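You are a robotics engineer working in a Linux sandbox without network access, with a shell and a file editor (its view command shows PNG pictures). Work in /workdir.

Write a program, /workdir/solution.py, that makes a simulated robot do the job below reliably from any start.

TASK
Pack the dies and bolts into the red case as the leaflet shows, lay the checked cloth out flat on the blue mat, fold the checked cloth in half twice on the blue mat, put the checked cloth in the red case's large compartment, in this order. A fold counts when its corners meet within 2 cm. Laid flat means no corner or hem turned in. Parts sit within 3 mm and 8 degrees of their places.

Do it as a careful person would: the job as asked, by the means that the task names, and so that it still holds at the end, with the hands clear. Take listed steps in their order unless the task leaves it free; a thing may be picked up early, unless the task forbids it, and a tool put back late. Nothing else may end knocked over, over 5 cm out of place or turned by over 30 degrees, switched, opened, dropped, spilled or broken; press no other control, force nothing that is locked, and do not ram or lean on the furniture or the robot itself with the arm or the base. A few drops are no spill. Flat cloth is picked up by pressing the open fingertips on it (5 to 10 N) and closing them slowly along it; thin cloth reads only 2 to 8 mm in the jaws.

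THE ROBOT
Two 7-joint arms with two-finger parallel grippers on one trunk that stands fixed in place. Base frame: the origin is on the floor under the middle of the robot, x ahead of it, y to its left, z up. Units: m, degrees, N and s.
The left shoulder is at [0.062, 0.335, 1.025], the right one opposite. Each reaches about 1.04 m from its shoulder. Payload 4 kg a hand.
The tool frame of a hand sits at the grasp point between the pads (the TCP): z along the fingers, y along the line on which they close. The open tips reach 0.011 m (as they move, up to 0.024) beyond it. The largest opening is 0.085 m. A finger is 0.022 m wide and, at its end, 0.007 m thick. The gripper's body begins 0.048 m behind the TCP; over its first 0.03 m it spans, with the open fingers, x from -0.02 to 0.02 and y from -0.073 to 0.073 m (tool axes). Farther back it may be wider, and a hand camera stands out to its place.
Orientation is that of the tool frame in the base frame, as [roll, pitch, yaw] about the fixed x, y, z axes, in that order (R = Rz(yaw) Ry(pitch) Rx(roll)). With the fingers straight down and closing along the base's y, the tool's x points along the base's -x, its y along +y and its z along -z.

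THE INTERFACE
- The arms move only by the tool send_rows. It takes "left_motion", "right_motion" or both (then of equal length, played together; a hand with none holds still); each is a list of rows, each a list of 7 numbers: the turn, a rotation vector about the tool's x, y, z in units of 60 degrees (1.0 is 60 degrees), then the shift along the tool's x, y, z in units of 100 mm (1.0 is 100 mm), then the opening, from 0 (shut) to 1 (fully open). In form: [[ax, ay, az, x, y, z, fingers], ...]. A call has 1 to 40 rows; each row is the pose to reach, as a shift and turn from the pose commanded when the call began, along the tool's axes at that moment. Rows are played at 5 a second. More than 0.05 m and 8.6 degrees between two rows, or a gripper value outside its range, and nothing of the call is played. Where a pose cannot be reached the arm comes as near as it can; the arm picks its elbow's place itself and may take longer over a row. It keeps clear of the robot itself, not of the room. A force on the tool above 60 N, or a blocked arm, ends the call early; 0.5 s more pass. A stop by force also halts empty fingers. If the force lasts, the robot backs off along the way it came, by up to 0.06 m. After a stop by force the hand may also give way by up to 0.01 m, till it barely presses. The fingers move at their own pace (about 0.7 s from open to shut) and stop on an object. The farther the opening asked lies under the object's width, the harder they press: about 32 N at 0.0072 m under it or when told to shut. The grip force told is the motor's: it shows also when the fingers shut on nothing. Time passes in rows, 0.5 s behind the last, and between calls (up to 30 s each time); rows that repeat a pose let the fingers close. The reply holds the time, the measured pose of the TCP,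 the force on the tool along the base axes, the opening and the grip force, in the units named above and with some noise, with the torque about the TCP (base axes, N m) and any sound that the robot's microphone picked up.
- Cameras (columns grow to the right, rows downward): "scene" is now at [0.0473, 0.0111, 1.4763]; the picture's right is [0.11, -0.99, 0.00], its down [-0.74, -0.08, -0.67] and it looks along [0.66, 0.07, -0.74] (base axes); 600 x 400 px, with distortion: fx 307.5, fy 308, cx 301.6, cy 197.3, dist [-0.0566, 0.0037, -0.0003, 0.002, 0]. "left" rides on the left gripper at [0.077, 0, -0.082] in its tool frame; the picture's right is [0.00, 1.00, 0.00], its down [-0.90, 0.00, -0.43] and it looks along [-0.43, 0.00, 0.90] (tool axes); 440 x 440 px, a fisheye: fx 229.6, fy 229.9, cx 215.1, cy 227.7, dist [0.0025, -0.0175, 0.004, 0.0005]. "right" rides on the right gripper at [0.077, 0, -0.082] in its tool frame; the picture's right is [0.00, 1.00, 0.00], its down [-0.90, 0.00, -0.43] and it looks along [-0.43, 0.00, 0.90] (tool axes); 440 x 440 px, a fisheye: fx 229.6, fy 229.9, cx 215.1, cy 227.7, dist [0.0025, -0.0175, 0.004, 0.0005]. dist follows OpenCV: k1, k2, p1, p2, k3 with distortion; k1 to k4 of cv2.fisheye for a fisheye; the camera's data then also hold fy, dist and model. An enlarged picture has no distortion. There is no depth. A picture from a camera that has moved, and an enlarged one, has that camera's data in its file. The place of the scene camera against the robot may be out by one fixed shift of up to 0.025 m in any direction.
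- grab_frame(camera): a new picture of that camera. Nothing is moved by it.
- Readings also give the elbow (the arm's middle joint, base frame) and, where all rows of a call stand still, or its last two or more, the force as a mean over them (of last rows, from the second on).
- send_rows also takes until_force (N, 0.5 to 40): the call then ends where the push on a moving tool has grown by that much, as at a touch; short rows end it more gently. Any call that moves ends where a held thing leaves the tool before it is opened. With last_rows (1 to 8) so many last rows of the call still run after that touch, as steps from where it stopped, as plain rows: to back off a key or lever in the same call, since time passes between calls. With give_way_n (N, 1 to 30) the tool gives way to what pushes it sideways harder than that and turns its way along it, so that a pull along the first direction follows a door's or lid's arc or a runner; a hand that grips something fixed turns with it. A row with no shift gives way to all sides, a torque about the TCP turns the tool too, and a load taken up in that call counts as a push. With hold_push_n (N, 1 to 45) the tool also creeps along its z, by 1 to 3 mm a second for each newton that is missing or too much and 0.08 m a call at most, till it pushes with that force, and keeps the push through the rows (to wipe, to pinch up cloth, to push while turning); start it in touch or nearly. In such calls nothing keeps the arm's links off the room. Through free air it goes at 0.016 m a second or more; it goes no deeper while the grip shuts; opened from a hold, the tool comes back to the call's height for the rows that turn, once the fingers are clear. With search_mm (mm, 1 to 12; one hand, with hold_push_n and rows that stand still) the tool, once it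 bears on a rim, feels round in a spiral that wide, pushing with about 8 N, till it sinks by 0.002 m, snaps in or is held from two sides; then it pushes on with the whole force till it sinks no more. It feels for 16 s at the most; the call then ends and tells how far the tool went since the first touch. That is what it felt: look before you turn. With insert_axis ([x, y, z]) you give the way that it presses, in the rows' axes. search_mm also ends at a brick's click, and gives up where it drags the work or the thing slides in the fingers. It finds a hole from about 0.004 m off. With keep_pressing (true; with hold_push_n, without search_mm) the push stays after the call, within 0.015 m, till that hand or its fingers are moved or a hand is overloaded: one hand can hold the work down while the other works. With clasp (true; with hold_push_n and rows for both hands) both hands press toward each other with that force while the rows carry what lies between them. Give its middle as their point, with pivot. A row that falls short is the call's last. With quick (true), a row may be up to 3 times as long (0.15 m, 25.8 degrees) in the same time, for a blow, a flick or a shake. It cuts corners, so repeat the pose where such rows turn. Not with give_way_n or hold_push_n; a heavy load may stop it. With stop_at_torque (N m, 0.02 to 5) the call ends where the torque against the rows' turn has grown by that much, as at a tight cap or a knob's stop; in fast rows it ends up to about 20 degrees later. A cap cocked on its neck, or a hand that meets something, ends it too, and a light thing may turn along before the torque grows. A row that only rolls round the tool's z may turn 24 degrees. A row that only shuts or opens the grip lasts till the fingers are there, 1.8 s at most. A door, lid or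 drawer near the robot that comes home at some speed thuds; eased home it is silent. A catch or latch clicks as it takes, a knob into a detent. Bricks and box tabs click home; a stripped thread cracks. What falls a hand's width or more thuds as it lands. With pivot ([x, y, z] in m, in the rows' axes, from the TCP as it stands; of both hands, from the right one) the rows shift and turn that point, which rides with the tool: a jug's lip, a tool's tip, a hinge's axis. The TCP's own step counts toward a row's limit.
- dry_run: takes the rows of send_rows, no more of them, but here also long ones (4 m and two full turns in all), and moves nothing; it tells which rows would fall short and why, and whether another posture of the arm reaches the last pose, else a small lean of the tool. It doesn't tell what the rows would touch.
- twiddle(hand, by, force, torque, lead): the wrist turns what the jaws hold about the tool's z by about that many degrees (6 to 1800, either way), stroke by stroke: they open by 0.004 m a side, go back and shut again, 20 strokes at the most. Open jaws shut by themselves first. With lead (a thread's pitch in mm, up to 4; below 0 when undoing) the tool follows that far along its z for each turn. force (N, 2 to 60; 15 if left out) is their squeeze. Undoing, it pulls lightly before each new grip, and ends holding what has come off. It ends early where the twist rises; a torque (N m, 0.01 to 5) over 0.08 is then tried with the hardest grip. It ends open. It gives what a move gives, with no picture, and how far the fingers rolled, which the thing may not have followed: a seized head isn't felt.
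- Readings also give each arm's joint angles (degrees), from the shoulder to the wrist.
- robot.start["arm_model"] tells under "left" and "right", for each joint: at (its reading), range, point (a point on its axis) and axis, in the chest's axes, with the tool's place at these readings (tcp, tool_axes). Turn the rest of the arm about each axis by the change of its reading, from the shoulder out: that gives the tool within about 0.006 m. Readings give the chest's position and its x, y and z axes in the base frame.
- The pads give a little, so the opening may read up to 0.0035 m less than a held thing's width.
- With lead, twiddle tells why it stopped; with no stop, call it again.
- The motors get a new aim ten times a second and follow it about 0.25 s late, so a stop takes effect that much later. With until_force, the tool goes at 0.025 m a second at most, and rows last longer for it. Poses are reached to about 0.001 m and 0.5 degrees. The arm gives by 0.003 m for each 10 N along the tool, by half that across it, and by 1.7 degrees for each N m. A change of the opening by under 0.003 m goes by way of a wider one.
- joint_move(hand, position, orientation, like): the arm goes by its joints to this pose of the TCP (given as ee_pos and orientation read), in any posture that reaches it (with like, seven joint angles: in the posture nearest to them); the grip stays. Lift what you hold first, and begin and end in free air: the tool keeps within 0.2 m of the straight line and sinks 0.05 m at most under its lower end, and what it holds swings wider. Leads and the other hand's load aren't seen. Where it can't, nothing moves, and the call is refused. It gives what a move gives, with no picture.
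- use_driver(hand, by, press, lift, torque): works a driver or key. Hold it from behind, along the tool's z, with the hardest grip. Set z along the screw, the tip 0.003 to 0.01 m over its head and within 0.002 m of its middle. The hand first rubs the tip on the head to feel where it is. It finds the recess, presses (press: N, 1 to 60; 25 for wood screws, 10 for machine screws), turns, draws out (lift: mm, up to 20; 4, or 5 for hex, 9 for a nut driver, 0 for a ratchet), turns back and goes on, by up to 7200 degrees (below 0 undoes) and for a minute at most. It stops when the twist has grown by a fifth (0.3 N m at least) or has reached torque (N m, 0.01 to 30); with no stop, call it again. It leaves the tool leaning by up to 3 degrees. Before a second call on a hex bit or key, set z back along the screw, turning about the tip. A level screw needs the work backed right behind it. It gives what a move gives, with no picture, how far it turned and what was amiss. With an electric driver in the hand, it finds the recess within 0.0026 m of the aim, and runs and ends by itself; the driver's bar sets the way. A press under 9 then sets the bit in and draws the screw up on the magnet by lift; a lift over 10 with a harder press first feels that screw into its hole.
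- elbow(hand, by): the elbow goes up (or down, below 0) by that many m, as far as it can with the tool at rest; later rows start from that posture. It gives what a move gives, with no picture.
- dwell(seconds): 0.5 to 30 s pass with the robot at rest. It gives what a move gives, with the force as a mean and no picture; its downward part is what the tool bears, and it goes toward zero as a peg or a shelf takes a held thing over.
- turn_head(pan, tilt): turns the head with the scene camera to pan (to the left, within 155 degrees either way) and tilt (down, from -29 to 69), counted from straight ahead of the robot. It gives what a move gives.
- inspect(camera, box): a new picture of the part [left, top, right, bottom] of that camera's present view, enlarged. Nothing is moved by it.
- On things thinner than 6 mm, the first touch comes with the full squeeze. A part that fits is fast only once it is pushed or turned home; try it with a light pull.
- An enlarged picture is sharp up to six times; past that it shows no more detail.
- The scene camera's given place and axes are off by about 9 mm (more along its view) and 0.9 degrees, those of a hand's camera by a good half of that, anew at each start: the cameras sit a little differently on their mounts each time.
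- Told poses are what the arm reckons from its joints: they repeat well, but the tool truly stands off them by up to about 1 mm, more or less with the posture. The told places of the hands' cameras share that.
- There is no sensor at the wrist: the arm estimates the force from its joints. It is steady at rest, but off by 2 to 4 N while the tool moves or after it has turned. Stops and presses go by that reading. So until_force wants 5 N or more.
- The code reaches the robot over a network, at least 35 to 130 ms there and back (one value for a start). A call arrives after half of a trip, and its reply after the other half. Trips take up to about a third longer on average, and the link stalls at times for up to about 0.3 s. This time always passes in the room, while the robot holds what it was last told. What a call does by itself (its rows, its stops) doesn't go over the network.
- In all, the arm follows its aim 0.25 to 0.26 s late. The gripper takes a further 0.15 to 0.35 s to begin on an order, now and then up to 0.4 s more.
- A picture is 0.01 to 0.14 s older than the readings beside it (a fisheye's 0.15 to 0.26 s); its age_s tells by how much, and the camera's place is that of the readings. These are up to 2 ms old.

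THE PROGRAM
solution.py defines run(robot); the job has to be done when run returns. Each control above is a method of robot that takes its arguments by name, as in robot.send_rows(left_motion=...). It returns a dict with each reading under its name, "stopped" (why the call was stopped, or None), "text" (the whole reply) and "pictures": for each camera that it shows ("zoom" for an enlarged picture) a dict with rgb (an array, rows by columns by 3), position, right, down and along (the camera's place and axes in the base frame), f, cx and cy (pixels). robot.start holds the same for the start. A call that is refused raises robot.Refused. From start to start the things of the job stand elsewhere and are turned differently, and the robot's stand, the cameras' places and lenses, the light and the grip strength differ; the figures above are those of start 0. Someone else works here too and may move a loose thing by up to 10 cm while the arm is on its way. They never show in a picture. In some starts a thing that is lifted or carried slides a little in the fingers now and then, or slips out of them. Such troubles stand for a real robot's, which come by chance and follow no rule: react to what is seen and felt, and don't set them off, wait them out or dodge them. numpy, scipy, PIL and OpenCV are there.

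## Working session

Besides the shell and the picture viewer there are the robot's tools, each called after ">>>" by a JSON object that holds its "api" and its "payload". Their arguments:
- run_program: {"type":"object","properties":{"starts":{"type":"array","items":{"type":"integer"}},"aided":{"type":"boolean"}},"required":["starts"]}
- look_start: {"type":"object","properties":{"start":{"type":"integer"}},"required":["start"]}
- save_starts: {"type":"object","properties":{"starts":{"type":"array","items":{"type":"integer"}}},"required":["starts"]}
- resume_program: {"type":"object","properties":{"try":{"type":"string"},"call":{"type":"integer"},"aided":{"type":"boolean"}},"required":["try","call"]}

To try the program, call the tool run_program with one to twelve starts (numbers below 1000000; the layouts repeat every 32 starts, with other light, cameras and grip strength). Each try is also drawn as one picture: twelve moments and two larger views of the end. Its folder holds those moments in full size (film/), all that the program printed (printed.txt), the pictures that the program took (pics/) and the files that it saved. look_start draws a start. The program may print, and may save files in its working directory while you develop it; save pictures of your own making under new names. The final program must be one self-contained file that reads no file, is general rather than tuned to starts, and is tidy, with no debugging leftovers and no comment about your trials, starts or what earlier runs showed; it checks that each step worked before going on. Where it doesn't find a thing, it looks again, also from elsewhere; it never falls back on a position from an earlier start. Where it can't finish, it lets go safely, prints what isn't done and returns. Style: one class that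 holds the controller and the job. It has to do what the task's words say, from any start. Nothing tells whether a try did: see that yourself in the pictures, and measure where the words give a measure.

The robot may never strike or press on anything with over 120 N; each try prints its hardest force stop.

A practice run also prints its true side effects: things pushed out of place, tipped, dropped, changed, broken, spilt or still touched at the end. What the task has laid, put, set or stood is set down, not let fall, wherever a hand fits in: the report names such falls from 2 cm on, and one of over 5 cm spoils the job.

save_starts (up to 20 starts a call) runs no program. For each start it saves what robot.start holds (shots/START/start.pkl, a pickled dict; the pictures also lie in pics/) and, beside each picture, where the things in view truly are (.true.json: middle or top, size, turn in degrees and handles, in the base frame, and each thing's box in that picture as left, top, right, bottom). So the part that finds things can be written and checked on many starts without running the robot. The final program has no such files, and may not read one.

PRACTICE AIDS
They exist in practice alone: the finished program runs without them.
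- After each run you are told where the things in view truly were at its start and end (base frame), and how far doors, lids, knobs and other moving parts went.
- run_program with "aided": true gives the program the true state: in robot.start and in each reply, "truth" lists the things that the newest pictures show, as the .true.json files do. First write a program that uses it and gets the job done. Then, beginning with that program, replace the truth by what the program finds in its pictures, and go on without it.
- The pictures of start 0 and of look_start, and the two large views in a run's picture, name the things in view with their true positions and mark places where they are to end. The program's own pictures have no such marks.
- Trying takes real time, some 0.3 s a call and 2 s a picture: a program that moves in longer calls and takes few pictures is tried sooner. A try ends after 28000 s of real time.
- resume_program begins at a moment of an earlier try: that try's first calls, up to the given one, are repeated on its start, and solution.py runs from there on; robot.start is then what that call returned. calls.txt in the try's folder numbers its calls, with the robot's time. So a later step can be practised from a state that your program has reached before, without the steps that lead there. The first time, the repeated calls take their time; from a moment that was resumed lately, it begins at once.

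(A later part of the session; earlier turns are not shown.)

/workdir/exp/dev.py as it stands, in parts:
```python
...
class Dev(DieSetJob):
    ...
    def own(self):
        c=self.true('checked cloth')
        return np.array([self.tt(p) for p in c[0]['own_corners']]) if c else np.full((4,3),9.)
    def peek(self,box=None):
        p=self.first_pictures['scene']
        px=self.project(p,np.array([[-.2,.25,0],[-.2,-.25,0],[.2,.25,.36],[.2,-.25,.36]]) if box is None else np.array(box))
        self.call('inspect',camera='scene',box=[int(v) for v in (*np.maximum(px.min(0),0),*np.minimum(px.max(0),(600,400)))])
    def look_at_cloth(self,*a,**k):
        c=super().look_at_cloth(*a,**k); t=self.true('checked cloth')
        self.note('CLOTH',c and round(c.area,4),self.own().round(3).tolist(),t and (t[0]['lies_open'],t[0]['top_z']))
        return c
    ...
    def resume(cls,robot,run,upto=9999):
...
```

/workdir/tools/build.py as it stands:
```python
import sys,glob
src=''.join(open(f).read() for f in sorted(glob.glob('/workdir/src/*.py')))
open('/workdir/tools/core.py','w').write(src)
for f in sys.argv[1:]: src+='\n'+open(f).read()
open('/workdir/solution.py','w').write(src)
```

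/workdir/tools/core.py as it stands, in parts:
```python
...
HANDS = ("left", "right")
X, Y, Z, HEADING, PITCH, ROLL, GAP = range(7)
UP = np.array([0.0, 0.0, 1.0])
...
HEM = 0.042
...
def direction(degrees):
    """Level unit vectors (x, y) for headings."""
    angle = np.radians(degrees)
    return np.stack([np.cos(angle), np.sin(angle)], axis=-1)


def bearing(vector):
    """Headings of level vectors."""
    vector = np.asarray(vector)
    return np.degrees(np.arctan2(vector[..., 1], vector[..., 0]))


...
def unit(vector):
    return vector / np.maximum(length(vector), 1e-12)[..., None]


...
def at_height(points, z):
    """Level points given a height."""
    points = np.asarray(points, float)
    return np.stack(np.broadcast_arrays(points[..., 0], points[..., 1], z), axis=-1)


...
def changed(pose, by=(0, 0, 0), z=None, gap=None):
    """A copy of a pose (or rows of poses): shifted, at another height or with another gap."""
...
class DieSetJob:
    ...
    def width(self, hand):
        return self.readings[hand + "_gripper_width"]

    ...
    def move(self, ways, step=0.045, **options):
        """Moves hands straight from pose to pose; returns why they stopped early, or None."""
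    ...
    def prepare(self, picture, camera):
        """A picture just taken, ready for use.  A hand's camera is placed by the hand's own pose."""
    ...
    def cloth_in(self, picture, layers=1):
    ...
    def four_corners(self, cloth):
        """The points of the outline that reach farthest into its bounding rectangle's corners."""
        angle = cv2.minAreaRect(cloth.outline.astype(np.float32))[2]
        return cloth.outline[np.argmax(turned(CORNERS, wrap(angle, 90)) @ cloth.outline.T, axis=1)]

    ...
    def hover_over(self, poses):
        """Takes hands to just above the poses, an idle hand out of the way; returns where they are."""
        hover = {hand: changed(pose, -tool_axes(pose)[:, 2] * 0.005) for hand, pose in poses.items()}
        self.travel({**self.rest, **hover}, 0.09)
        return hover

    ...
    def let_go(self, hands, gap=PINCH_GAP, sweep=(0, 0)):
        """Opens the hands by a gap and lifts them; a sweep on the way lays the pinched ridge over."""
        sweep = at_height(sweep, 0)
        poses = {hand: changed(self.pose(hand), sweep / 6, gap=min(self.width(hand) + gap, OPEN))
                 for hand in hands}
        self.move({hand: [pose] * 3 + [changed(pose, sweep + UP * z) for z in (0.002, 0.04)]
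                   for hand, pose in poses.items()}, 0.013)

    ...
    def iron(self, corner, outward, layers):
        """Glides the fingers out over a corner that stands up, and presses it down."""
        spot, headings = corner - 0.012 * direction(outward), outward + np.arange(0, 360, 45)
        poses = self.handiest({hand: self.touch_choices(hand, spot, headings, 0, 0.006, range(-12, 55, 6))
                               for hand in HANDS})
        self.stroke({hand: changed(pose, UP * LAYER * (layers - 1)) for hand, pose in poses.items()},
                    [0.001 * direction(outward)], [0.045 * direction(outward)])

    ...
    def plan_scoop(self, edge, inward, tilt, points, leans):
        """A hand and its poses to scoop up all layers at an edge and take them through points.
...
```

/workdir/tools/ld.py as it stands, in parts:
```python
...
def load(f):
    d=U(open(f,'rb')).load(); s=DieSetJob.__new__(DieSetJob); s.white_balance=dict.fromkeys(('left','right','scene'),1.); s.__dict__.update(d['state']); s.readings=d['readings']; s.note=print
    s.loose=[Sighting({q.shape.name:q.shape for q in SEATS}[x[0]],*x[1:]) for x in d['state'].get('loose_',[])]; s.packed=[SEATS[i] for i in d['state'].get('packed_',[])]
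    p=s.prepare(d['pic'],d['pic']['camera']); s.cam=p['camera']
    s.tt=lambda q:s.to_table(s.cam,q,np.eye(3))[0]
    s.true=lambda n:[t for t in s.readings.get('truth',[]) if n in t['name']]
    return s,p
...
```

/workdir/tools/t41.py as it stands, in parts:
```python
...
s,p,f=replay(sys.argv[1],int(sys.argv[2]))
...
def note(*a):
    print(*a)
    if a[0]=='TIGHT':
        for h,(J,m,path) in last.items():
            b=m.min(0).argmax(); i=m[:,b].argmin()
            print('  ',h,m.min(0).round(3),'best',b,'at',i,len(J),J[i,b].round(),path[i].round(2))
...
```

```bash
cd /workdir && ls exp | tr '\n' ' '; echo; for f in runs/0{4,5}*/log.txt; do l=$(grep -m1 " TURN" $f); [ -n "$l" ] && echo "$l $f"; done | sed 's/[][]//g' | awk '{print $3+0,$1,$2,$5}' | sort -n | head -12; cat exp/g2.py; cat src/00_head.py | sed -n 18,110p
```

```text
40_cloth_031.py.txt 40_cloth_032.py.txt base.py dev.py e1.py e10.py e11.py e12.py e13.py e2.py e3.py e4.py e5.py e6.py e7.py e8.py e9.py eb.py f1.py f2.py fingers.txt g0.py g1.py g2.py g3.py p1.py src_050 src_051b src_052 w1.py w2.py x.py 
685 76 224s runs/052_start262/log.txt
710 84 257s runs/052_start277/log.txt
808 110 311s runs/052_start300/log.txt
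876 106 325s runs/052_start259/log.txt
1200 236 534s runs/054_start391/log.txt
1249 237 561s runs/054_start389/log.txt
1263 275 608s runs/054_start438/log.txt
1287 151 463s runs/052_start281/log.txt
1355 232 582s runs/054_start385/log.txt
1419 282 661s runs/054_start398/log.txt
1444 206 468s runs/051_start131/log.txt
1792 291 648s runs/051_start138/log.txt
class E(C):
    def at(self,p,heading,pitch,roll=0,gap=0.):
        q=touching(np.array(p,float),np.array([heading],float),pitch,roll,gap)[0]; return q
    def thru(self,*st,**o): return self.go({h:[q[h] for q in st] for h in st[0]},**o)
    def see(self,size=None):
        c=self.look_at_cloth()
        if size: self.flaws(c,size)
        return c
    def last(self):
        import glob
        d=pickle.load(open([f for f in sorted(glob.glob(f'/workdir/runs/{FROM[0]}/p*.pkl')) if int(f[-7:-4])<=FROM[1]][-1],'rb'))
        return self.cloth_in(self.prepare(d['pic'],d['pic']['camera']))
    def rel(self,tag):
        o=self.own()
        self.note('X',tag,*[(h[0],round(self.width(h)*1000,1),[((q-fingertips(self.pose(h)))*1000).round().astype(int).tolist() for q in o if length((q-fingertips(self.pose(h)))[:2])<.09]) for h in HANDS if self.gap[h]<.03])
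    def close(self,h,r=.06):
        p=fingertips(self.pose(h)); self.peek([p+(r,r,.01),p-(r,r,.05)])
    def shut(self,poses,n=8,shift=None,step=.006):
        hover=self.hover_over(poses); k=int(max(p[GAP] for p in poses.values())/step); ks=[1]*5+list(np.linspace(1,0,k+1)[1:])+[0]
        self.move({h:[changed(p,at_height((shift or {}).get(h,(0,0)),0)*(1-a),gap=p[GAP]*b) for a,b in zip(ks,ks[1:])] for h,p in hover.items()},hold_push_n=n)
    def lift(self,hs,z): self.move({h:[changed(self.pose(h),UP*z)]*2 for h in hs},.02)
def run(robot):
    s=E.resume(robot,*FROM); s.CAP=9999
    k=int(open('/workdir/K').read()); open('/workdir/K','w').write(str(k+1))
    try: go(s,k)
    except Exception: s.note(traceback.format_exc()); print('EXC',traceback.format_exc()[-300:])
    for l in open('log.txt'):
        if '] X' in l: print(l.strip().replace(', ',','))
from scipy.spatial.transform import Rotation

HANDS = ("left", "right")
X, Y, Z, HEADING, PITCH, ROLL, GAP = range(7)
UP = np.array([0.0, 0.0, 1.0])
# A rectangle's corners: far left, near left, near right, far right.
CORNERS = np.array([(1, 1), (-1, 1), (-1, -1), (1, -1)])
OPEN = 0.085
WRIST_BACK = 0.312
EASY_REACH = 0.68
FINGER_WIDTH = 0.022
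PAD = (0.007, 0.0375)
USUAL_TABLE_HEIGHT = 0.74
MAT_HALF = np.array([0.183, 0.178])
MAT_TOP = 0.002
MAT_COLOUR = np.array([73, 101, 130])

# Balls that cover a hand, in its tool frame: x, y, y per unit of gap, z, z per unit of the
# fingertips' reach, radius.  The first FINGER_BALLS of them are the fingers' ends.
HAND_BALLS = np.array(
    [(x, side * 0.004, side * 0.5, z, 1, 0.005) for side in (-1, 1)
     for x in (-0.007, 0, 0.007) for z in (-0.004, -0.013)]
    + [(x, side * 0.007, side * 0.5, z, 1, 0.008) for side in (-1, 1)
       for x in (-0.005, 0.005) for z in (-0.024, -0.035)]
    + [ball for side in (-1, 1) for ball in (
        (0, side * 0.014, side * 0.5, -0.050, 1, 0.016),
        (0, side * 0.030, side * 0.35, -0.056, 0.5, 0.020),
        (0, side * 0.043, side * 0.13, -0.072, 0, 0.021),
        (0.055, side * 0.028, 0, -0.155, 0, 0.026))]
    + [(0, 0, 0, -0.075, 0, 0.032), (0, 0, 0, -0.11, 0, 0.043), (0, 0, 0, -0.16, 0, 0.047),
       (0, 0, 0, -0.21, 0, 0.047), (0, 0, 0, -0.26, 0, 0.05), (0.079, 0, 0, -0.093, 0, 0.028)])
FINGER_BALLS = 20
ARM_RADII = np.concatenate([HAND_BALLS[:, -1], np.full(11, 0.06)])
ELBOW_BALL = -6
ELBOW_ROOM = 0.095
# Room beyond this is of no further use.
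AMPLE = 0.004

# A turned part as it stands: its drums (radius, from height, to height), its bore (radius,
# height of the floor) and further circles that show on it (radius, height).
Shape = namedtuple("Shape", "name radius height drums bore rims")
# A part as seen: the middle of its lower end, its axis, and how well the pictures bore it out.
Sighting = namedtuple("Sighting", "shape base axis support")
# A part's place, from the case's middle, with the radius and the height of the hole's mouth.
Seat = namedtuple("Seat", "shape place radius height")

# The die set as the leaflet shows it, and in its order.
DIE_SIZES = (("small", 0.010, 0.022, 0.0628), ("medium", 0.0125, 0.024, 0.0107),
             ("large", 0.016, 0.027, -0.0517))
BOLT = Shape("bolt", 0.0065, 0.043, ((0.0038, 0, 0.035), (0.0065, 0.035, 0.0424)), (0, 0),
             ((0.0059, 0.043), (0.0033, 0.043)))
DIE_HOLE = 0.00425
SEATS = (
    [Seat(Shape(f"{size} socket die", r + 0.005, h, ((r + 0.005, 0, h),), (r, 0.0065),
                ((r, h - 0.0005), (DIE_HOLE, 0.0065))), (0.1195, y), r + 0.006, 0.014)
     for size, r, h, y in DIE_SIZES]
    + [Seat(Shape(f"{size} spigot die", r + 0.002, h, ((r + 0.002, 0, 0.007), (r, 0.007, h - 0.0034)),
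                  (0, 0), ((r - 0.002, h), (DIE_HOLE, h))), (0.0604, y), r + 0.003, 0.014)
       for size, r, h, y in DIE_SIZES]
    + [Seat(BOLT, (0.0905, y), 0.0046, 0.023) for y in (-0.019, 0.038)])
SHAPES = list(dict.fromkeys(seat.shape for seat in SEATS))
CASE_HALF = np.array([0.155, 0.093])
CASE_HEIGHT = 0.024
CASE_FLOOR = 0.004
BUSH_RADIUS = 0.0075
DIVIDER = 0.026
COMPARTMENT = np.array([-0.063, 0.0])
# Where the hands look for loose things: on the mat, and on the table's free side.
SEARCH_SPOTS = np.array([(-0.05, 0.3), (-0.05, 0.09), (0.07, 0.27), (-0.04, -0.1), (0.07, 0.0)])

CLOTH_SIDE = 0.265
LAYER = 0.002
# How far the first red lines run from a hem.
LINES = np.array([0.029, 0.0635, 0.098])
CLOTH_PLACE = np.array([-0.015, 0.0])
CLOTH_ROOM = np.array([0.15, 0.16])
CREASE_PLACE = np.array([-0.015, 0.0])
PINCH_GAP = 0.03
SCOOP_GAP = 0.052
SCOOP_PUSH = 14
# So much of the cloth's edge is taken up between the fingers by a scoop.
HEM = 0.042
# Fingers on cloth always lean a little: their edges take it along, where flat ends would slide.
LEANS = (-24, -18, -12, *range(12, 66, 6))
MAP_STEP = 0.001
MAP_HALF = MAT_HALF - 0.004

# A tip of the cloth's outline: where it is, the heading into the cloth, the angle between
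# its sides, and whether it is one of the cloth's own corners.
Tip = namedtuple("Tip", "point inward angle corner")
# The cloth as seen on the mat: maps of how deep a spot lies within it and of its red
# lines, its outline (anticlockwise), its area and its tips.
Cloth = namedtuple("Cloth", "depth lines outline area tips")
```

```bash
cd /workdir && cat src/05_helpers.py src/10_arm.py
```

```text
def direction(degrees):
    """Level unit vectors (x, y) for headings."""
    angle = np.radians(degrees)
    return np.stack([np.cos(angle), np.sin(angle)], axis=-1)


def bearing(vector):
    """Headings of level vectors."""
    vector = np.asarray(vector)
    return np.degrees(np.arctan2(vector[..., 1], vector[..., 0]))


def wrap(degrees, period=360.0):
    """Angles brought within half a period of zero."""
    return (degrees + period / 2) % period - period / 2


def length(vector):
    return np.linalg.norm(vector, axis=-1)


def unit(vector):
    return vector / np.maximum(length(vector), 1e-12)[..., None]


def turned(points, degrees):
    """Level points turned about the origin."""
    cos, sin = direction(degrees)
    return np.asarray(points) @ np.array([[cos, sin], [-sin, cos]])


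def at_height(points, z):
    """Level points given a height."""
    points = np.asarray(points, float)
    return np.stack(np.broadcast_arrays(points[..., 0], points[..., 1], z), axis=-1)


def combinations(*values):
    """Every combination of the given values, one to a row."""
    return np.array(list(itertools.product(*values)), float)


def tool_axes(pose):
    """The tool's axes (columns) of a pose, or of rows of poses."""
    angles = np.stack([180 + pose[..., ROLL], -pose[..., PITCH], pose[..., HEADING]], axis=-1)
    return Rotation.from_euler("xyz", angles, degrees=True).as_matrix()


def poses_from(places, rotations, gap):
    """Rows of poses from TCP places and the tool's rotations."""
    roll, pitch, heading = rotations.as_euler("xyz", degrees=True).T
    return np.column_stack([places, heading, -pitch, wrap(roll - 180), np.full(len(places), gap)])


def changed(pose, by=(0, 0, 0), z=None, gap=None):
    """A copy of a pose (or rows of poses): shifted, at another height or with another gap."""
    pose = np.array(pose, float)
    pose[..., :3] += by
    if z is not None:
        pose[..., Z] = z
    if gap is not None:
        pose[..., GAP] = gap
    return pose


def tip_reach(gap):
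    """How far the fingertips stand beyond the TCP: they swing on links as they open."""
    return np.sqrt(0.0572 ** 2 - (gap / 2 - 0.006) ** 2) - 0.0332


def tips_middle(pose):
    return pose[:3] + tool_axes(pose)[:, 2] * tip_reach(pose[GAP])


def sample(image, pixels):
    """Image values at fractional pixels (column, row); NaN outside the image."""
    flat = np.nan_to_num(pixels.reshape(-1, 2), nan=-9).astype(np.float32)
    rows = np.pad(flat, ((0, -len(flat) % 1024), (0, 0))).reshape(-1, 1024, 2)
    values = cv2.remap(image, rows, None, cv2.INTER_LINEAR, borderValue=(np.nan,) * 4)
    depth = image.shape[2:]
    return values.reshape(-1, *depth)[:len(flat)].reshape(pixels.shape[:-1] + depth)


def blueness(rgb):
    return (rgb[..., 2] - rgb[..., 0]) / (rgb[..., 2] + rgb[..., 0] + 12)


def redness(rgb):
    return (rgb[..., 0] - rgb[..., 1]) / (rgb[..., 0] + rgb[..., 1] + 12)


def is_mat(rgb):
    return (blueness(rgb) > 0.16) & (rgb[..., 2] > 1.1 * rgb[..., 1])


def is_steel(rgb):
    return np.abs(blueness(rgb) - 0.05) < 0.09


def disc(radius):
    return cv2.getStructuringElement(cv2.MORPH_ELLIPSE, (2 * radius + 1, 2 * radius + 1))


def largest_patch(mask):
    """The largest connected part of a mask."""
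    labels, count = ndimage.label(mask)
    return labels == 1 + np.argmax(np.bincount(labels.ravel())[1:]) if count else mask > 0


def level_grid(centre, half, step):
    """Level points that cover a rectangle: x grows along the rows' index, y along the columns'."""
    spans = [np.arange(-h, h + step / 2, step) for h in np.broadcast_to(half, 2)]
    return np.stack(np.meshgrid(*spans, indexing="ij"), axis=-1) + np.asarray(centre)[:2]


def on_map(image, points):
    """The values of a map of the mat at level points; zero off the mat."""
    return np.nan_to_num(sample(image, ((points + MAP_HALF) / MAP_STEP)[..., ::-1]))


def touching(points, headings, pitches, rolls, gap):
    """Rows of poses with the fingertips' middle over the points, their lowest edge at that height."""
    poses = np.column_stack(np.broadcast_arrays(0, 0, 0, headings, pitches, rolls, gap)).astype(float)
    axes = tool_axes(poses)
    poses[:, :3] = points - axes[:, :, 2] * tip_reach(gap)
    poses[:, Z] += np.abs(axes[:, 2, :2]) @ (0.01, gap / 2 + 0.007)
    return poses


def fingertips(pose):
    """The point under the fingertips' middle, at the height of their lowest edge."""
    return pose[:3] - touching(np.zeros(3), *pose[HEADING:])[0, :3]


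class DieSetJob:
    """The controller of the two arms, and the job that they do."""

    def __init__(self, robot):
        self.robot = robot
        self.readings = dict(robot.start)
        self.arm_model = robot.start["arm_model"]
        self.gap = dict.fromkeys(HANDS, OPEN)
        # The table frame (x, y, z, heading) in the base frame, as each arm and the head see it.
        self.frame = {name: np.array([0, 0, USUAL_TABLE_HEIGHT, 0]) for name in (*HANDS, "scene")}
        # How each camera truly sits on its mount: a shift and a turn in the camera's own axes.
        self.mount = {name: np.zeros(6) for name in self.frame}
        self.white_balance = dict.fromkeys(self.frame, 1.0)
        # The told place and axes of each hand's camera in its tool frame.
        self.lens = {}
        self.first_pictures = {name: self.prepare(robot.start["pictures"][name], name)
                               for name in self.frame}
        self.table_ends = [-np.inf, np.inf]
        self.front_edge = -MAT_HALF[0]
        self.near_hand, self.far_hand = HANDS
        self.rest = {}
        self.resting_arm = {}
        self.case = None
        self.loose = []
        self.mirages = []
        self.lost_at = SEARCH_SPOTS[0]
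        self.setbacks = 0
        self.packer = None
        self.packed = []
        self.fixtures = np.zeros((0, 2))
        self.heap = np.zeros((0, 2))
        self.lifted_by = []
        self.chance = np.random.default_rng(0)

    # ------------------------------------------------------------------ readings

    def call(self, control, **arguments):
        reply = getattr(self.robot, control)(**arguments)
        self.readings.update(reply)
        return reply

    def to_table(self, name, point, axes):
        """A base-frame point and axes, as told for an arm or camera, in the table frame."""
        turn = Rotation.from_euler("z", -self.frame[name][3], degrees=True).as_matrix()
        return turn @ (np.asarray(point) - self.frame[name][:3]), turn @ axes

    def joints(self, hand):
        return np.array(self.readings[hand + "_joint angles"], float)

    def is_flipped(self, hand):
        return self.joints(hand)[1::2].min() < 0

    def width(self, hand):
        return self.readings[hand + "_gripper_width"]

    def shoulder(self, hand):
        point = np.add(self.readings["chest position"], self.arm_model[hand]["point"][1])
        return self.to_table(hand, point, np.eye(3))[0]

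    def outward(self, hand, points):
        """The heading from the hand's shoulder to points."""
        return bearing(np.asarray(points)[..., :2] - self.shoulder(hand)[:2])

    def handedness(self, hand):
        """+1 where the arm's first and last joints count to the left, else -1."""
        return np.sign(self.arm_model[hand]["axis"][0][2])

    def pose(self, hand):
        """The hand's measured pose; its heading counts on as the wrist is wound."""
        place = self.to_table(hand, self.readings[hand + "_ee_pos"], np.eye(3))[0]
        roll, pitch, yaw = self.readings[hand + "_orientation"]
        wound = self.outward(hand, place) + 0.5 * self.handedness(hand) * self.joints(hand)[6]
        heading = wound + wrap(yaw - self.frame[hand][3] - wound)
        return np.array([*place, heading, -pitch, wrap(roll - 180), self.gap[hand]])

    def nearest_hand(self, point):
        return min(HANDS, key=lambda hand: length(self.shoulder(hand)[:2] - point[:2]))

    def other(self, hand):
        return HANDS[1 - HANDS.index(hand)]

    # ------------------------------------------------------------------ the arms' model

    def chain(self, hand, joints):
        """For rows of joint angles: the joints' points and axes, the TCP and the tool's axes."""
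        model = self.arm_model[hand]
        shift, turn = self.to_table(hand, self.readings["chest position"], np.eye(3))
        turn = np.tile(turn, (len(joints), 1, 1))
        points, axes = [], []
        for point, axis, angles in zip(np.array(model["point"]), unit(np.array(model["axis"])),
                                       np.radians(joints - model["at"]).T):
            points.append(turn @ point + shift)
            axes.append(turn @ axis)
            turn = turn @ Rotation.from_rotvec(angles[:, None] * axis).as_matrix()
            shift = points[-1] - turn @ point
        return (np.stack(points, 1), np.stack(axes, 1), turn @ model["tcp"] + shift,
                turn @ np.transpose(model["tool_axes"]))

    def follow(self, hand, joints, poses, rounds, swivels=True):
        """Joint angles that reach the poses by the least change, as the arm itself picks them.

        Also tells which of them get there, with some play left in every joint."""
        goal_axes = tool_axes(poses)
        for _ in range(rounds):
            points, axes, tcp, tool = self.chain(hand, joints)
            twist = Rotation.from_matrix(goal_axes @ tool.transpose(0, 2, 1)).as_rotvec()
            error = np.concatenate([poses[..., :3] - tcp, 0.3 * twist], axis=1)
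            effect = np.concatenate([np.cross(axes, tcp[:, None] - points), 0.3 * axes], axis=2)
            effect[:, 2] *= swivels
            square = effect.transpose(0, 2, 1) @ effect + 2e-5 * np.eye(6)
            step = np.degrees(effect @ np.linalg.solve(square, error[..., None]))[..., 0]
            joints = joints + step / np.maximum(1, np.abs(step).max(1, keepdims=True) / 20)
        low, high = np.transpose(self.arm_model[hand]["range"])
        play = np.minimum(joints - low, high - joints).min(1)
        return joints, (length(error) < 0.002) & (play > 6) & (joints[:, 3] > 15)

    def postures(self, hand, poses, swivel=0.0):
        """Elbow-up joint angles for rows of poses, and which poses are within reach."""
        out = self.outward(hand, poses[:, :3] - 0.3 * tool_axes(poses)[:, :, 2])
        sign = self.handedness(hand)
        seeds = np.stack(np.broadcast_arrays(
            sign * (out + self.frame[hand][3]) + 0.6 * swivel, 35.0, swivel, 80.0, -0.6 * swivel,
            60.0, sign * wrap(poses[:, HEADING] - out)), axis=1)
        return self.follow(hand, seeds, poses, 14, swivels=False)

    def hand_balls(self, poses):
        """The middles of the balls that cover a hand, for rows of poses."""
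        x, y, y_by_gap, z, z_by_reach, _ = HAND_BALLS.T
        gap = poses[:, GAP, None]
        local = np.stack(np.broadcast_arrays(x, y + y_by_gap * gap,
                                             z + z_by_reach * tip_reach(gap)), axis=-1)
        return poses[:, None, :3] + local @ tool_axes(poses).transpose(0, 2, 1)

    def arm_balls(self, hand, joints, poses):
        """The middles of the balls that cover the hand, the upper arm and the forearm."""
        points = self.chain(hand, joints)[0]
        upper_arm = np.linspace(points[:, 1], points[:, 3], 5, endpoint=False, axis=1)
        forearm = np.linspace(points[:, 3], points[:, 5], 6, axis=1)
        return np.concatenate([self.hand_balls(poses), upper_arm, forearm], axis=1)

    def room_clearance(self, balls):
        """Room left to walls at the table's ends, to the table, and to the leaflet's stand."""
        x, y, z = np.moveaxis(balls, -1, 0)
        sides = np.minimum(y - self.table_ends[0], self.table_ends[1] - y)
        behind = MAT_HALF[0] + 0.04 + 0.45 * z - x
        return np.minimum((np.minimum(sides, behind) - ARM_RADII).min(-1),
                          (z - ARM_RADII + 0.012)[..., FINGER_BALLS:].min(-1))

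    def arms_clearance(self, balls, others):
        """Room left between two arms, each given by the middles of its balls."""
        radii = ARM_RADII[FINGER_BALLS:]
        gaps = length(balls[..., FINGER_BALLS:, None, :] - others[..., None, FINGER_BALLS:, :])
        return (gaps - radii[:, None] - radii).min((-1, -2))

    def usable(self, hand, poses, margin=0.012):
        """Which of the poses the hand can take with a well-bent arm, clear of the room and of
        the other arm's resting place."""
        joints, reached = self.postures(hand, poses)
        balls = self.arm_balls(hand, joints, poses)
        apart = self.arms_clearance(balls, self.resting_arm[self.other(hand)]) > 0.02
        bent = (joints[:, 1::2] > (8, 30, 18)).all(1) & (joints[:, 5] < 104)
        unwound = (np.abs(joints[:, 4]) < 100) & (np.abs(joints[:, 6]) < 158)
        return reached & bent & unwound & apart & (self.room_clearance(balls) > margin)

    def sweep(self, hand, joints, path):
        """From each of several postures: the arm's balls along a path, the room left there, and a
        forfeit where it falls short or a joint comes near a point where it could flip."""
        swept, rooms, forfeits = [], [], []
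        for pose in path:
            poses = np.tile(pose, (len(joints), 1))
            joints, reached = self.follow(hand, joints, poses, 3)
            swept.append(self.arm_balls(hand, joints, poses))
            elbow = np.abs(swept[-1][:, ELBOW_BALL, Y, None] - self.table_ends).min(1) - ELBOW_ROOM
            rooms.append(np.minimum(self.room_clearance(swept[-1]), elbow).clip(None, AMPLE))
            ease = np.min([joints[:, 1] - 4, 55 - np.abs(joints[:, 2]), joints[:, 5] - 16], axis=0)
            forfeits.append(0.05 * ~reached - 4e-4 * ease.clip(-30, 0))
        return np.array(swept), np.array(rooms), np.max(forfeits, axis=0)

    def rehearse(self, ways):
        """Whether the arms get along their ways safely, how well, and the postures in which they
        best set out: an elbow drifts as its hand moves, so it may have to be swivelled beforehand."""
        paths, swivels = self.paths(ways, 0.045), np.arange(-45.0, 46, 15)
        starts, swept, safe, merit = [], [], True, 0.0
        for hand, shape in zip(HANDS, ((-1, 1), (1, -1))):
            now, joints = self.pose(hand), self.joints(hand)
            postures, reached = self.postures(hand, np.tile(now, (len(swivels), 1)), swivels)
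            starts.append(np.vstack([joints, postures[reached & (hand in ways) & ~self.is_flipped(hand)]]))
            balls, room, forfeit = self.sweep(hand, starts[-1], [now, *paths.get(hand, [])])
            swept.append(balls)
            effort = np.abs(starts[-1] - joints).max(1)
            safe = safe & (room.min(0) > min(room[0, 0], 0) - 0.011).reshape(shape)
            merit = merit + (room.min(0) - forfeit - 2e-5 * effort - 0.002 * (effort > 0)).reshape(shape)
        apart = self.arms_clearance(swept[0][:, :, None], swept[1][:, None]).clip(None, AMPLE)
        safe &= apart.min(0) > min(apart[0, 0, 0], 0) - 0.02
        merit += 2 * apart.min(0) - AMPLE
        best = np.unravel_index(np.argmax(safe + merit), merit.shape)
        postures = {hand: joints[index] for hand, joints, index in zip(HANDS, starts, best) if index}
        return safe[best], merit[best], postures

    # ------------------------------------------------------------------ moving

    def unwound(self, hand, pose, before):
        """The pose with its heading counted the way that the wrist can get there."""
        pose = np.array(pose, float)
        small_turn = abs(wrap(pose[HEADING] - before[HEADING])) < 20
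        middle = before[HEADING] if small_turn else self.outward(hand, pose)
        pose[HEADING] = middle + wrap(pose[HEADING] - middle)
        return pose

    def paths(self, ways, step):
        """Cuts each hand's way (a list of poses) into rows, the hands keeping in step."""
        paths = {hand: [self.pose(hand)] for hand in ways}
        for goals in zip(*ways.values()):
            goals = {hand: self.unwound(hand, goal, paths[hand][-1])
                     for hand, goal in zip(ways, goals)}
            moves = np.abs([goal - paths[hand][-1] for hand, goal in goals.items()])
            turns = np.hypot(moves[:, HEADING] + moves[:, ROLL], moves[:, PITCH])
            count = int(np.ceil(max(length(moves[:, :3]).max() / step, turns.max() / 8, 1) - 1e-6))
            for hand, goal in goals.items():
                rows = np.linspace(paths[hand][-1], goal, count + 1)[1:]
                paths[hand].extend(changed(rows, gap=goal[GAP]))
        return {hand: np.array(path[1:]) for hand, path in paths.items()}

    def move(self, ways, step=0.045, **options):
        """Moves hands straight from pose to pose; returns why they stopped early, or None."""
        for _ in range(10):
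            paths, motions = self.paths(ways, step), {}
            for hand, path in paths.items():
                now, rows = self.pose(hand), path[:40]
                axes = tool_axes(now)
                turns = Rotation.from_matrix(axes.T @ tool_axes(rows)).as_rotvec(degrees=True)
                motions[hand + "_motion"] = np.column_stack([
                    turns / 60, (rows[:, :3] - now[:3]) @ axes / 0.1,
                    np.clip(rows[:, GAP] / OPEN, 0, 1)]).tolist()
                self.gap[hand] = rows[-1, GAP]
            reply = self.call("send_rows", **motions, **options)
            emptied = re.search(r"row (\d+) \((\w+).*left the tool", reply["stopped"] or "")
            short = re.search(r"row (\d+):.*?short by ([\d.]+) m", reply["text"])
            # Whoever carries a thing checks the grip afterwards, and a corner cut on the way does
            # no harm: such moves are seen through.
            if emptied:
                self.lost_at = self.pose(emptied[2])[:2]
            elif reply["stopped"]:
                return reply["stopped"]
            elif short and (float(short[2]) > 0.015 or int(short[1]) == len(path)):
                return short[0]
            done = int(emptied[1]) - 1 if emptied else int(short[1]) if short else 40
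            if done >= len(path):
                return None
            ways = {hand: path[done:] for hand, path in paths.items()}
        return "the arm keeps falling short"

    def swing_to(self, hand, pose, joints):
        """Takes the arm to a pose by its joints, ending in the given posture."""
        frame = self.frame[hand]
        position = at_height(turned(pose[:2], frame[3]), pose[Z]) + frame[:3]
        orientation = wrap(np.array([180 + pose[ROLL], -pose[PITCH], pose[HEADING] + frame[3]]))
        self.call("joint_move", hand=hand, position=position.tolist(),
                  orientation=orientation.tolist(), like=joints.tolist())

    def swivel(self, hand, angle):
        """Swings the elbow round; near the table in small steps, which keep the hand in its place."""
        pose, now = self.pose(hand), self.joints(hand)[2]
        count = int(abs(angle - now) / (20 if pose[Z] < 0.12 or self.has_hold(hand) else 50)) + 1
        for step in np.linspace(now, angle, count + 1)[1:]:
            with contextlib.suppress(self.robot.Refused):
                self.swing_to(hand, pose, self.postures(hand, pose[None], step)[0][0])

    def unflip(self, hand):
        """Rights an arm that has bent the wrong way: high up, drawn in, and by way of a straight wrist."""
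        self.move({hand: [changed(self.pose(hand), z=0.2)]})
        out = self.outward(hand, np.zeros(2))
        station = np.array([*self.shoulder(hand)[:2] + 0.42 * direction(out), 0.25, out, 0, 0, OPEN])
        righted = self.postures(hand, station[None])[0][0]
        straight = np.append(righted[:4], self.joints(hand)[4:] * (1, 0.1, 1))
        _, _, tcp, axes = self.chain(hand, straight[None])
        self.swing_to(hand, poses_from(tcp, Rotation.from_matrix(axes), OPEN)[0], straight)
        self.swing_to(hand, station, righted)

    def go(self, *alternatives, step=0.045):
        """Moves hands along the first of some alternative ways that leaves room, or else the best.

        What is not safe in one go is done by halves, with the elbows set anew in between."""
        rehearsed = []
        for ways in alternatives:
            rehearsed.append((*self.rehearse(ways), ways))
            if rehearsed[-1][1] > 3 * AMPLE - 0.001:
                break
        safe, _, postures, ways = max(rehearsed, key=lambda result: result[:2])
        if _ < 0 or not safe: self.note("TIGHT", round(_, 3), int(safe))
        if not safe:
            halves = {hand: np.array_split(path, 2) for hand, path in self.paths(ways, step).items()}
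            for paths in zip(*halves.values()):
                if len(paths[0]) < 3:
                    raise RuntimeError("there is no room for the arms")
                self.go(dict(zip(halves, paths)), step=step)
            return
        for hand, joints in postures.items():
            self.swivel(hand, joints[2])
        if stopped := self.move(ways, step):
            raise RuntimeError(f"an arm is held up ({stopped})")

    def travel(self, goals, height=0.11):
        """Takes hands to their goals above the things on the table: together, in turn, or by way
        of their resting places."""
        def way(hand, manner):
            now, goal = self.pose(hand), goals[hand]
            up, over = (changed(pose, z=max(pose[Z], height)) for pose in (now, goal))
            between = {"straight": [], "first": [over], "last": [up], "round": [self.rest[hand]]}
            return [up, *between[manner], over, goal, goal, goal]

        for hand in filter(self.is_flipped, goals):
            self.unflip(hand)
        manners = [("straight",) * 2, ("first", "last"), ("last", "first"), ("round",) * 2]
        self.go(*({hand: way(hand, manner) for hand, manner in zip(goals, both)}
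                  for both in manners[:len(goals) ** 2]))
```

```bash
cd /workdir && (cd tools; python3 ws.py 052 262 277 300 | cut -c1-300; python3 f1.py 052 | grep -v F2 | cut -c1-200| head -20); cat > exp/g4.py <<'E'
class G(Dev):
    REAL=9999; CAP=9999
    def last(self):
        import glob
        d=pickle.load(open([f for f in sorted(glob.glob(f'/workdir/runs/{FROM[0]}/p*.pkl')) if int(f[-7:-4])<=FROM[1]][-1],'rb'))
        return self.cloth_in(self.prepare(d['pic'],d['pic']['camera']))
    def mark(self,tag,pic=True):
        if pic: self.peek([(-.16,.16,0),(-.16,-.16,0),(.02,.16,.08),(.02,-.16,.08)] if pic is True else pic)
        o=self.own()*1000
        if not hasattr(self,'order'):
            i=np.argsort(-o[:,1]); a=sorted(i[:2],key=lambda k:o[k,2]); b=[k for k in i[2:] if abs(k-a[1])%2][0]
            self.order=[*a,b,6-sum(a)-b]; self.o0=o[a[0]]*(1,1,0)
        self.note('X',tag,*[','.join('%d'%v for v in (o[k]-self.o0).round()) for k in self.order],[round(self.width(h)*1000,1) for h in HANDS if self.gap[h]<.03])
def run(robot):
    s=G.resume(robot,*FROM)
    k=int(open('/workdir/K').read()); open('/workdir/K','w').write(str(k+1))
    try: go(s,k)
    except Exception: s.note(traceback.format_exc()); print('EXC',traceback.format_exc()[-300:])
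    for l in open('log.txt'):
        if '] X' in l: print(l.strip().replace(', ',','))
E
cat > exp/x.py <<'E'
FROM=('052_start262',76)
def go(s,k):
    cloth=s.last(); s.mark('start')
    corners = s.four_corners(cloth)
    goal, edge = 0.42 * corners[[0, 3]] + 0.58 * corners[[1, 2]]
    ahead = unit(goal - edge)
    shares, heights, leans = np.transpose([(0.22, 0.055, 0), (0.5, 0.08, -12), (0.8, 0.055, -30), (1, 0.012, -36), (1.17, 0.03, -36)])
    points = edge + HEM * ahead + np.outer(shares, goal - edge - 2 * HEM * ahead + (0.001, 0))
    hand, way = s.plan_scoop(edge, bearing(ahead), 2.5, at_height(points, heights), leans*.4)
    pose=s.hover_over({hand:way[0]})[hand]; s.mark('hover')
    s.move({hand:[pose]*4},hold_push_n=14,keep_pressing=True); s.mark('press',0); s.mark('press')
    closing = direction(pose[HEADING] + 90); share=closing @ ahead
    gaps = np.interp(range(3,11), (4, 9), (pose[GAP], 0))
    s.move({hand:[changed(pose, at_height(closing * share * (pose[GAP] - late) / 2, 0),z=s.pose(hand)[Z], gap=gap) for late, gap in zip(gaps, gaps[1:])]},hold_push_n=14); s.mark('shut',0); s.mark('shut')
    s.move({hand: [changed(s.pose(hand), UP * 0.012)] * 2}); s.mark('lift')
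    for i in range(1,5): s.go({hand: way[i:i+1]}, step=0.025); s.mark('w%d'%i)
    s.let_go([hand], 0.014, (points[-1] - points[-2])); s.mark('let')
    s.iron(corners[1], bearing(ahead) + 35, 4); s.mark('iron')
    s.look_at_cloth(4)
E
echo 0 > K; python3 tools/build.py exp/dev.py exp/g4.py exp/x.py; sed -n 74,79p runs/052_start262/calls.txt | cut -c1-150; cat tools/t41.py | head -40
```

```text
262: [96s 203r] 23 L56 L93(26) sx95(14) sx95(12) 
   F1#68 g20(7) F2#76 g38(6) top-11,-9 g34(9) top-13,2 g34 L61 L81(36) sy91 sy87(25) L87 sy90 sy89(20) L88(19) sx95(13) sy94(12) 
   F1#169 [505s 1501r]
277: [91s 182r] 43 L49 L90(37) sy94(39) sy94(38) L96(7) 
   F1#75 g9(6) F2#84 g48(15) top-1,-8 g41(15) top-5,3 g41 L38 L <<there is no room for the arms>> 28 L45 L95(10) 
   F1#146 g12(9) F2#155 g36(11) top13,8 g36 T [511s 1501r]
300: [92s 173r] 43 L miss 40 L65 L miss 64 L88(36) sx95(20) sy95(18) sx96(14) sx95(26) L miss 92 sy95(11) 
   F1#102 g10(8) F2#110 g13(3) top-6,-9 g19(4) top-4,0(4) STOW#126 g163 False g163 T24 L miss 22 L miss 22 L23 L25 L [507s 1509r]
259 106 turn-89 p 18.0 12.0 [2.0, 1.7] [[12, 36], [12, 0]] side 264,252 off 148,-139 top-bot L 24,264,7 R 18,255,-1 botx -132,-133
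262 76 turn4 p 12.0 12.0 [2.0, 2.0] [[12, 0], [12, 0]] side 256,258 off -9,-2 top-bot L -4,4,0 R 0,16,12 botx -129,-130
277 84 turn4 p 12.0 12.0 [2.0, 2.0] [[12, 0], [12, 0]] side 261,253 off 5,-3 top-bot L 1,-4,9 R 0,-3,5 botx -128,-127
277 155 turn4 p 12.0 12.0 [2.0, 2.0] [[12, 0], [12, 0]] side 258,257 off -3,0 top-bot L -4,-5,1 R 8,-5,8 botx -128,-124
281 151 turn0 p 12.0 12.0 [1.7, 1.7] [[12, 0], [12, 0]] side 264,256 off -3,-3 top-bot L 2,2,0 R -1,6,0 botx -131,-131
300 110 turn2 p 12.0 12.0 [2.0, 2.0] [[12, 0], [12, 0]] side 252,264 off 2,3 top-bot L 1,-9,5 R 1,-1,0 botx -129,-132
74 220.2 s send_rows
75 224.4 s send_rows
76 224.4 s inspect
77 228.0 s send_rows
78 231.0 s send_rows
79 232.0 s send_rows
from rp import *
s,p,f=replay(sys.argv[1],int(sys.argv[2]))
c=s.cloth_in(p)
sw=s.sweep; last={}
def sweep(hand,joints,path):
    r=sw(hand,joints,path); J=[];j=joints
    for pose in path:
        j,ok=s.follow(hand,j,np.tile(pose,(len(j),1)),3); J.append(j)
    last[hand]=(np.array(J),r[1],np.array(path)); return r
s.sweep=sweep
def note(*a):
    print(*a)
    if a[0]=='TIGHT':
        for h,(J,m,path) in last.items():
            b=m.min(0).argmax(); i=m[:,b].argmin()
            print('  ',h,m.min(0).round(3),'best',b,'at',i,len(J),J[i,b].round(),path[i].round(2))
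s.note=note
try: s.spread_once(c,.03)
except RuntimeError as e: print(e)
print(s.arm_model['left']['range'])
```

```bash
cd /workdir && sed -i "s/FROM=.*/FROM=('052_start277',84)/" exp/x.py && python3 tools/build.py exp/dev.py exp/g4.py exp/x.py
```

```text
(no output)
```

>>> {"api": "resume_program", "payload": {"try": "052_start277", "call": 84, "aided": true}}

```text
start 277: the program ran to its end; ended at 283 s after 26 calls; force stops 0; side effects: none; picture: runs/055_start277/film.png
truly, at the start (base frame, m): small socket die middle [0.63, 0.111, 0.753], turned 96.0 degrees; small spigot die middle [0.51, 0.394, 0.751], turned 59.0 degrees; medium socket die middle [0.571, 0.432, 0.752], turned 113.0 degrees; medium spigot die middle [0.588, 0.328, 0.752], turned 51.0 degrees; large socket die middle [0.524, 0.322, 0.753], turned 66.0 degrees; large spigot die middle [0.665, 0.203, 0.755], turned 86.0 degrees; die bolt middle [0.579, 0.379, 0.761], turned 116.0 degrees; die bolt middle [0.639, 0.277, 0.761], turned 170.0 degrees; checked cloth middle [0.798, 0.32, 0.755], its own corners [[0.785, 0.407, 0.746], [0.848, 0.381, 0.741], [0.723, 0.222, 0.743], [0.742, 0.371, 0.741]], 27% lying open; blue mat top [0.697, 0.06, 0.742], turned -90.0 degrees; red case's large compartment top [0.629, -0.245, 0.744], turned -90.0 degrees
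truly, at the end (base frame, m): small socket die middle [0.656, 0.408, 0.753], turned 95.0 degrees; small spigot die middle [0.51, 0.394, 0.751], turned 59.0 degrees; medium socket die middle [0.571, 0.432, 0.752], turned 113.0 degrees; medium spigot die middle [0.588, 0.328, 0.752], turned 51.0 degrees; large socket die middle [0.524, 0.322, 0.753], turned 66.0 degrees; large spigot die middle [0.656, 0.337, 0.756], turned 86.0 degrees; die bolt middle [0.579, 0.379, 0.761], turned 116.0 degrees; die bolt middle [0.639, 0.277, 0.761], turned 170.0 degrees; checked cloth middle [0.625, 0.132, 0.746], its own corners [[0.569, 0.19, 0.743], [0.563, 0.181, 0.745], [0.567, 0.202, 0.748], [0.558, 0.19, 0.76]], 27% lying open; blue mat top [0.697, 0.06, 0.742], turned -90.0 degrees; red case's large compartment top [0.629, -0.245, 0.744], turned -90.0 degrees; red die case middle [0.692, -0.245, 0.752], turned -90.0 degrees; leaflet middle [1.044, 0.135, 0.873], turned -91.0 degrees
[1 257s 1r] X start 0,0,3 1,-4,12 1,-266,8 1,-263,3 []
[3 260s 6r] X hover 0,0,3 1,-4,12 1,-266,8 1,-263,3 []
[4 262s 12r] X press 0,0,3 0,-4,12 1,-266,8 1,-263,3 []
[5 262s 14r] X press 0,0,3 0,-4,12 1,-266,8 1,-263,3 []
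[6 265s 28r] X shut 0,-4,3 -3,-17,14 21,-247,19 16,-251,3 [2.4]
[7 265s 29r] X shut 0,-4,3 -3,-17,14 21,-247,19 16,-251,3 [2.4]
[9 266s 36r] X lift 0,-4,3 -3,-17,14 20,-240,20 14,-242,3 [2.4]
[11 267s 44r] X w1 0,-4,3 -3,-17,14 12,-202,69 13,-209,52 [2.4]
[13 268s 53r] X w2 0,-4,3 -3,-17,14 11,-148,95 12,-155,76 [2.4]
[15 270s 61r] X w3 0,-4,3 -3,-17,14 9,-90,72 11,-100,53 [2.4]
[17 271s 71r] X w4 0,-4,3 -3,-15,15 11,-55,31 10,-63,12 [2.4]
[19 274s 83r] X let 0,-4,3 -4,-13,9 5,3,12 6,-28,26 [16.5]
[24 281s 109r] X iron 0,-4,3 -6,-13,5 -2,8,8 -11,-4,20 [6.8]
```

```bash
cd /workdir && cat tools/v.py && grep send_rows runs/055_start277/log.txt | cut -c1-230 | head -5; ls runs/055_start277/pics | tr '\n' ' '
```

```text
# v.py cols size run_start:idx,idx ... raw pictures
import sys; from ld import *
ims=[];lab=[]
cols=int(sys.argv[1]); size=int(sys.argv[2])
for a in sys.argv[3:]:
    r,_,ix=a.partition(':'); d=glob.glob(f'/workdir/runs/{r.split("_")[0]}_start{r.split("_")[1]}')[0]
    fs=[f for f in sorted(glob.glob(d+'/p*.pkl')) if int(f[-7:-4])>=int(ix[:-1])] if ix.endswith('+') else [f'{d}/p{int(i):03d}.pkl' for i in ix.split(',')]
    for f in fs:
        s,p=load(f); im=bgr(p); k=size/max(im.shape); im=cv2.resize(im,None,fx=k,fy=k,interpolation=cv2.INTER_AREA)
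        ims.append(im); lab.append(r+' '+f[-7:-4]+' '+'x'.join(map(str,p['rgb'].shape[1::-1])))
mont(ims,cols,'/workdir/view/a.png',1,lab)
[2 260s 5r]   send_rows {'right_motion': 10, 'left_motion': 10} l[-0.0741 -0.1109  0.0279  0.2106  0.2     2.6     0.052 ] F[-2.2, 1.0, 0.6] w0.0524 g0.0 e[-0.31  0.05  0.44] j[35, 68, -1, 41, 3, 72, -36] r[-0.3143 -0.5143  0.1998
[4 262s 12r]   send_rows {'left_motion': 4, 'hold_push_n': 14, 'keep_pressing': True} l[-0.0742 -0.1128  0.0228 -0.0894 -0.      2.1     0.052 ] F[-4.1, 0.7, 11.7] w0.0537 g3.2 e[-0.31  0.05  0.44] j[34, 69, -1, 41, 3, 71, -36]  
[6 265s 28r]   send_rows {'left_motion': 7, 'hold_push_n': 14} l[-0.072  -0.0893  0.0273  0.2106  0.6     1.9     0.    ] F[-2.7, -6.2, 13.2] w0.0024 g30.0 e[-0.31  0.07  0.46] j[33, 66, -1, 47, 3, 68, -35]  
[8 266s 35r]   send_rows {'left_motion': 2} l[-0.0737 -0.0824  0.0273  0.3106 -0.2     2.8     0.    ] F[-1.7, -1.4, 0.6] w0.0024 g29.7 e[-0.31  0.07  0.46] j[33, 66, -1, 47, 3, 69, -35]  
[10 267s 43r]   send_rows {'left_motion': 3} l[-0.0747 -0.0496  0.0776  0.3106  0.1     0.4     0.    ] F[-1.9, 0.4, -2.4] w0.0024 g30.0 e[-0.32  0.1   0.51] j[29, 58, -2, 54, 2, 68, -31]  
112_zoom.json 112_zoom.png 113_zoom.json 113_zoom.png 115_zoom.json 115_zoom.png 117_zoom.json 117_zoom.png 119_zoom.json 119_zoom.png 121_zoom.json 121_zoom.png 123_zoom.json 123_zoom.png 125_zoom.json 125_zoom.png 127_zoom.json 127_zoom.png 130_zoom.json 130_zoom.png 132_zoom.json 132_zoom.png 137_zoom.json 137_zoom.png 139_zoom.json 139_zoom.png 
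```

```bash
cd /workdir/tools && python3 v.py 3 560 055_277:1,5,7,9,13,15,17,19,24
```

```text
(no output)
```

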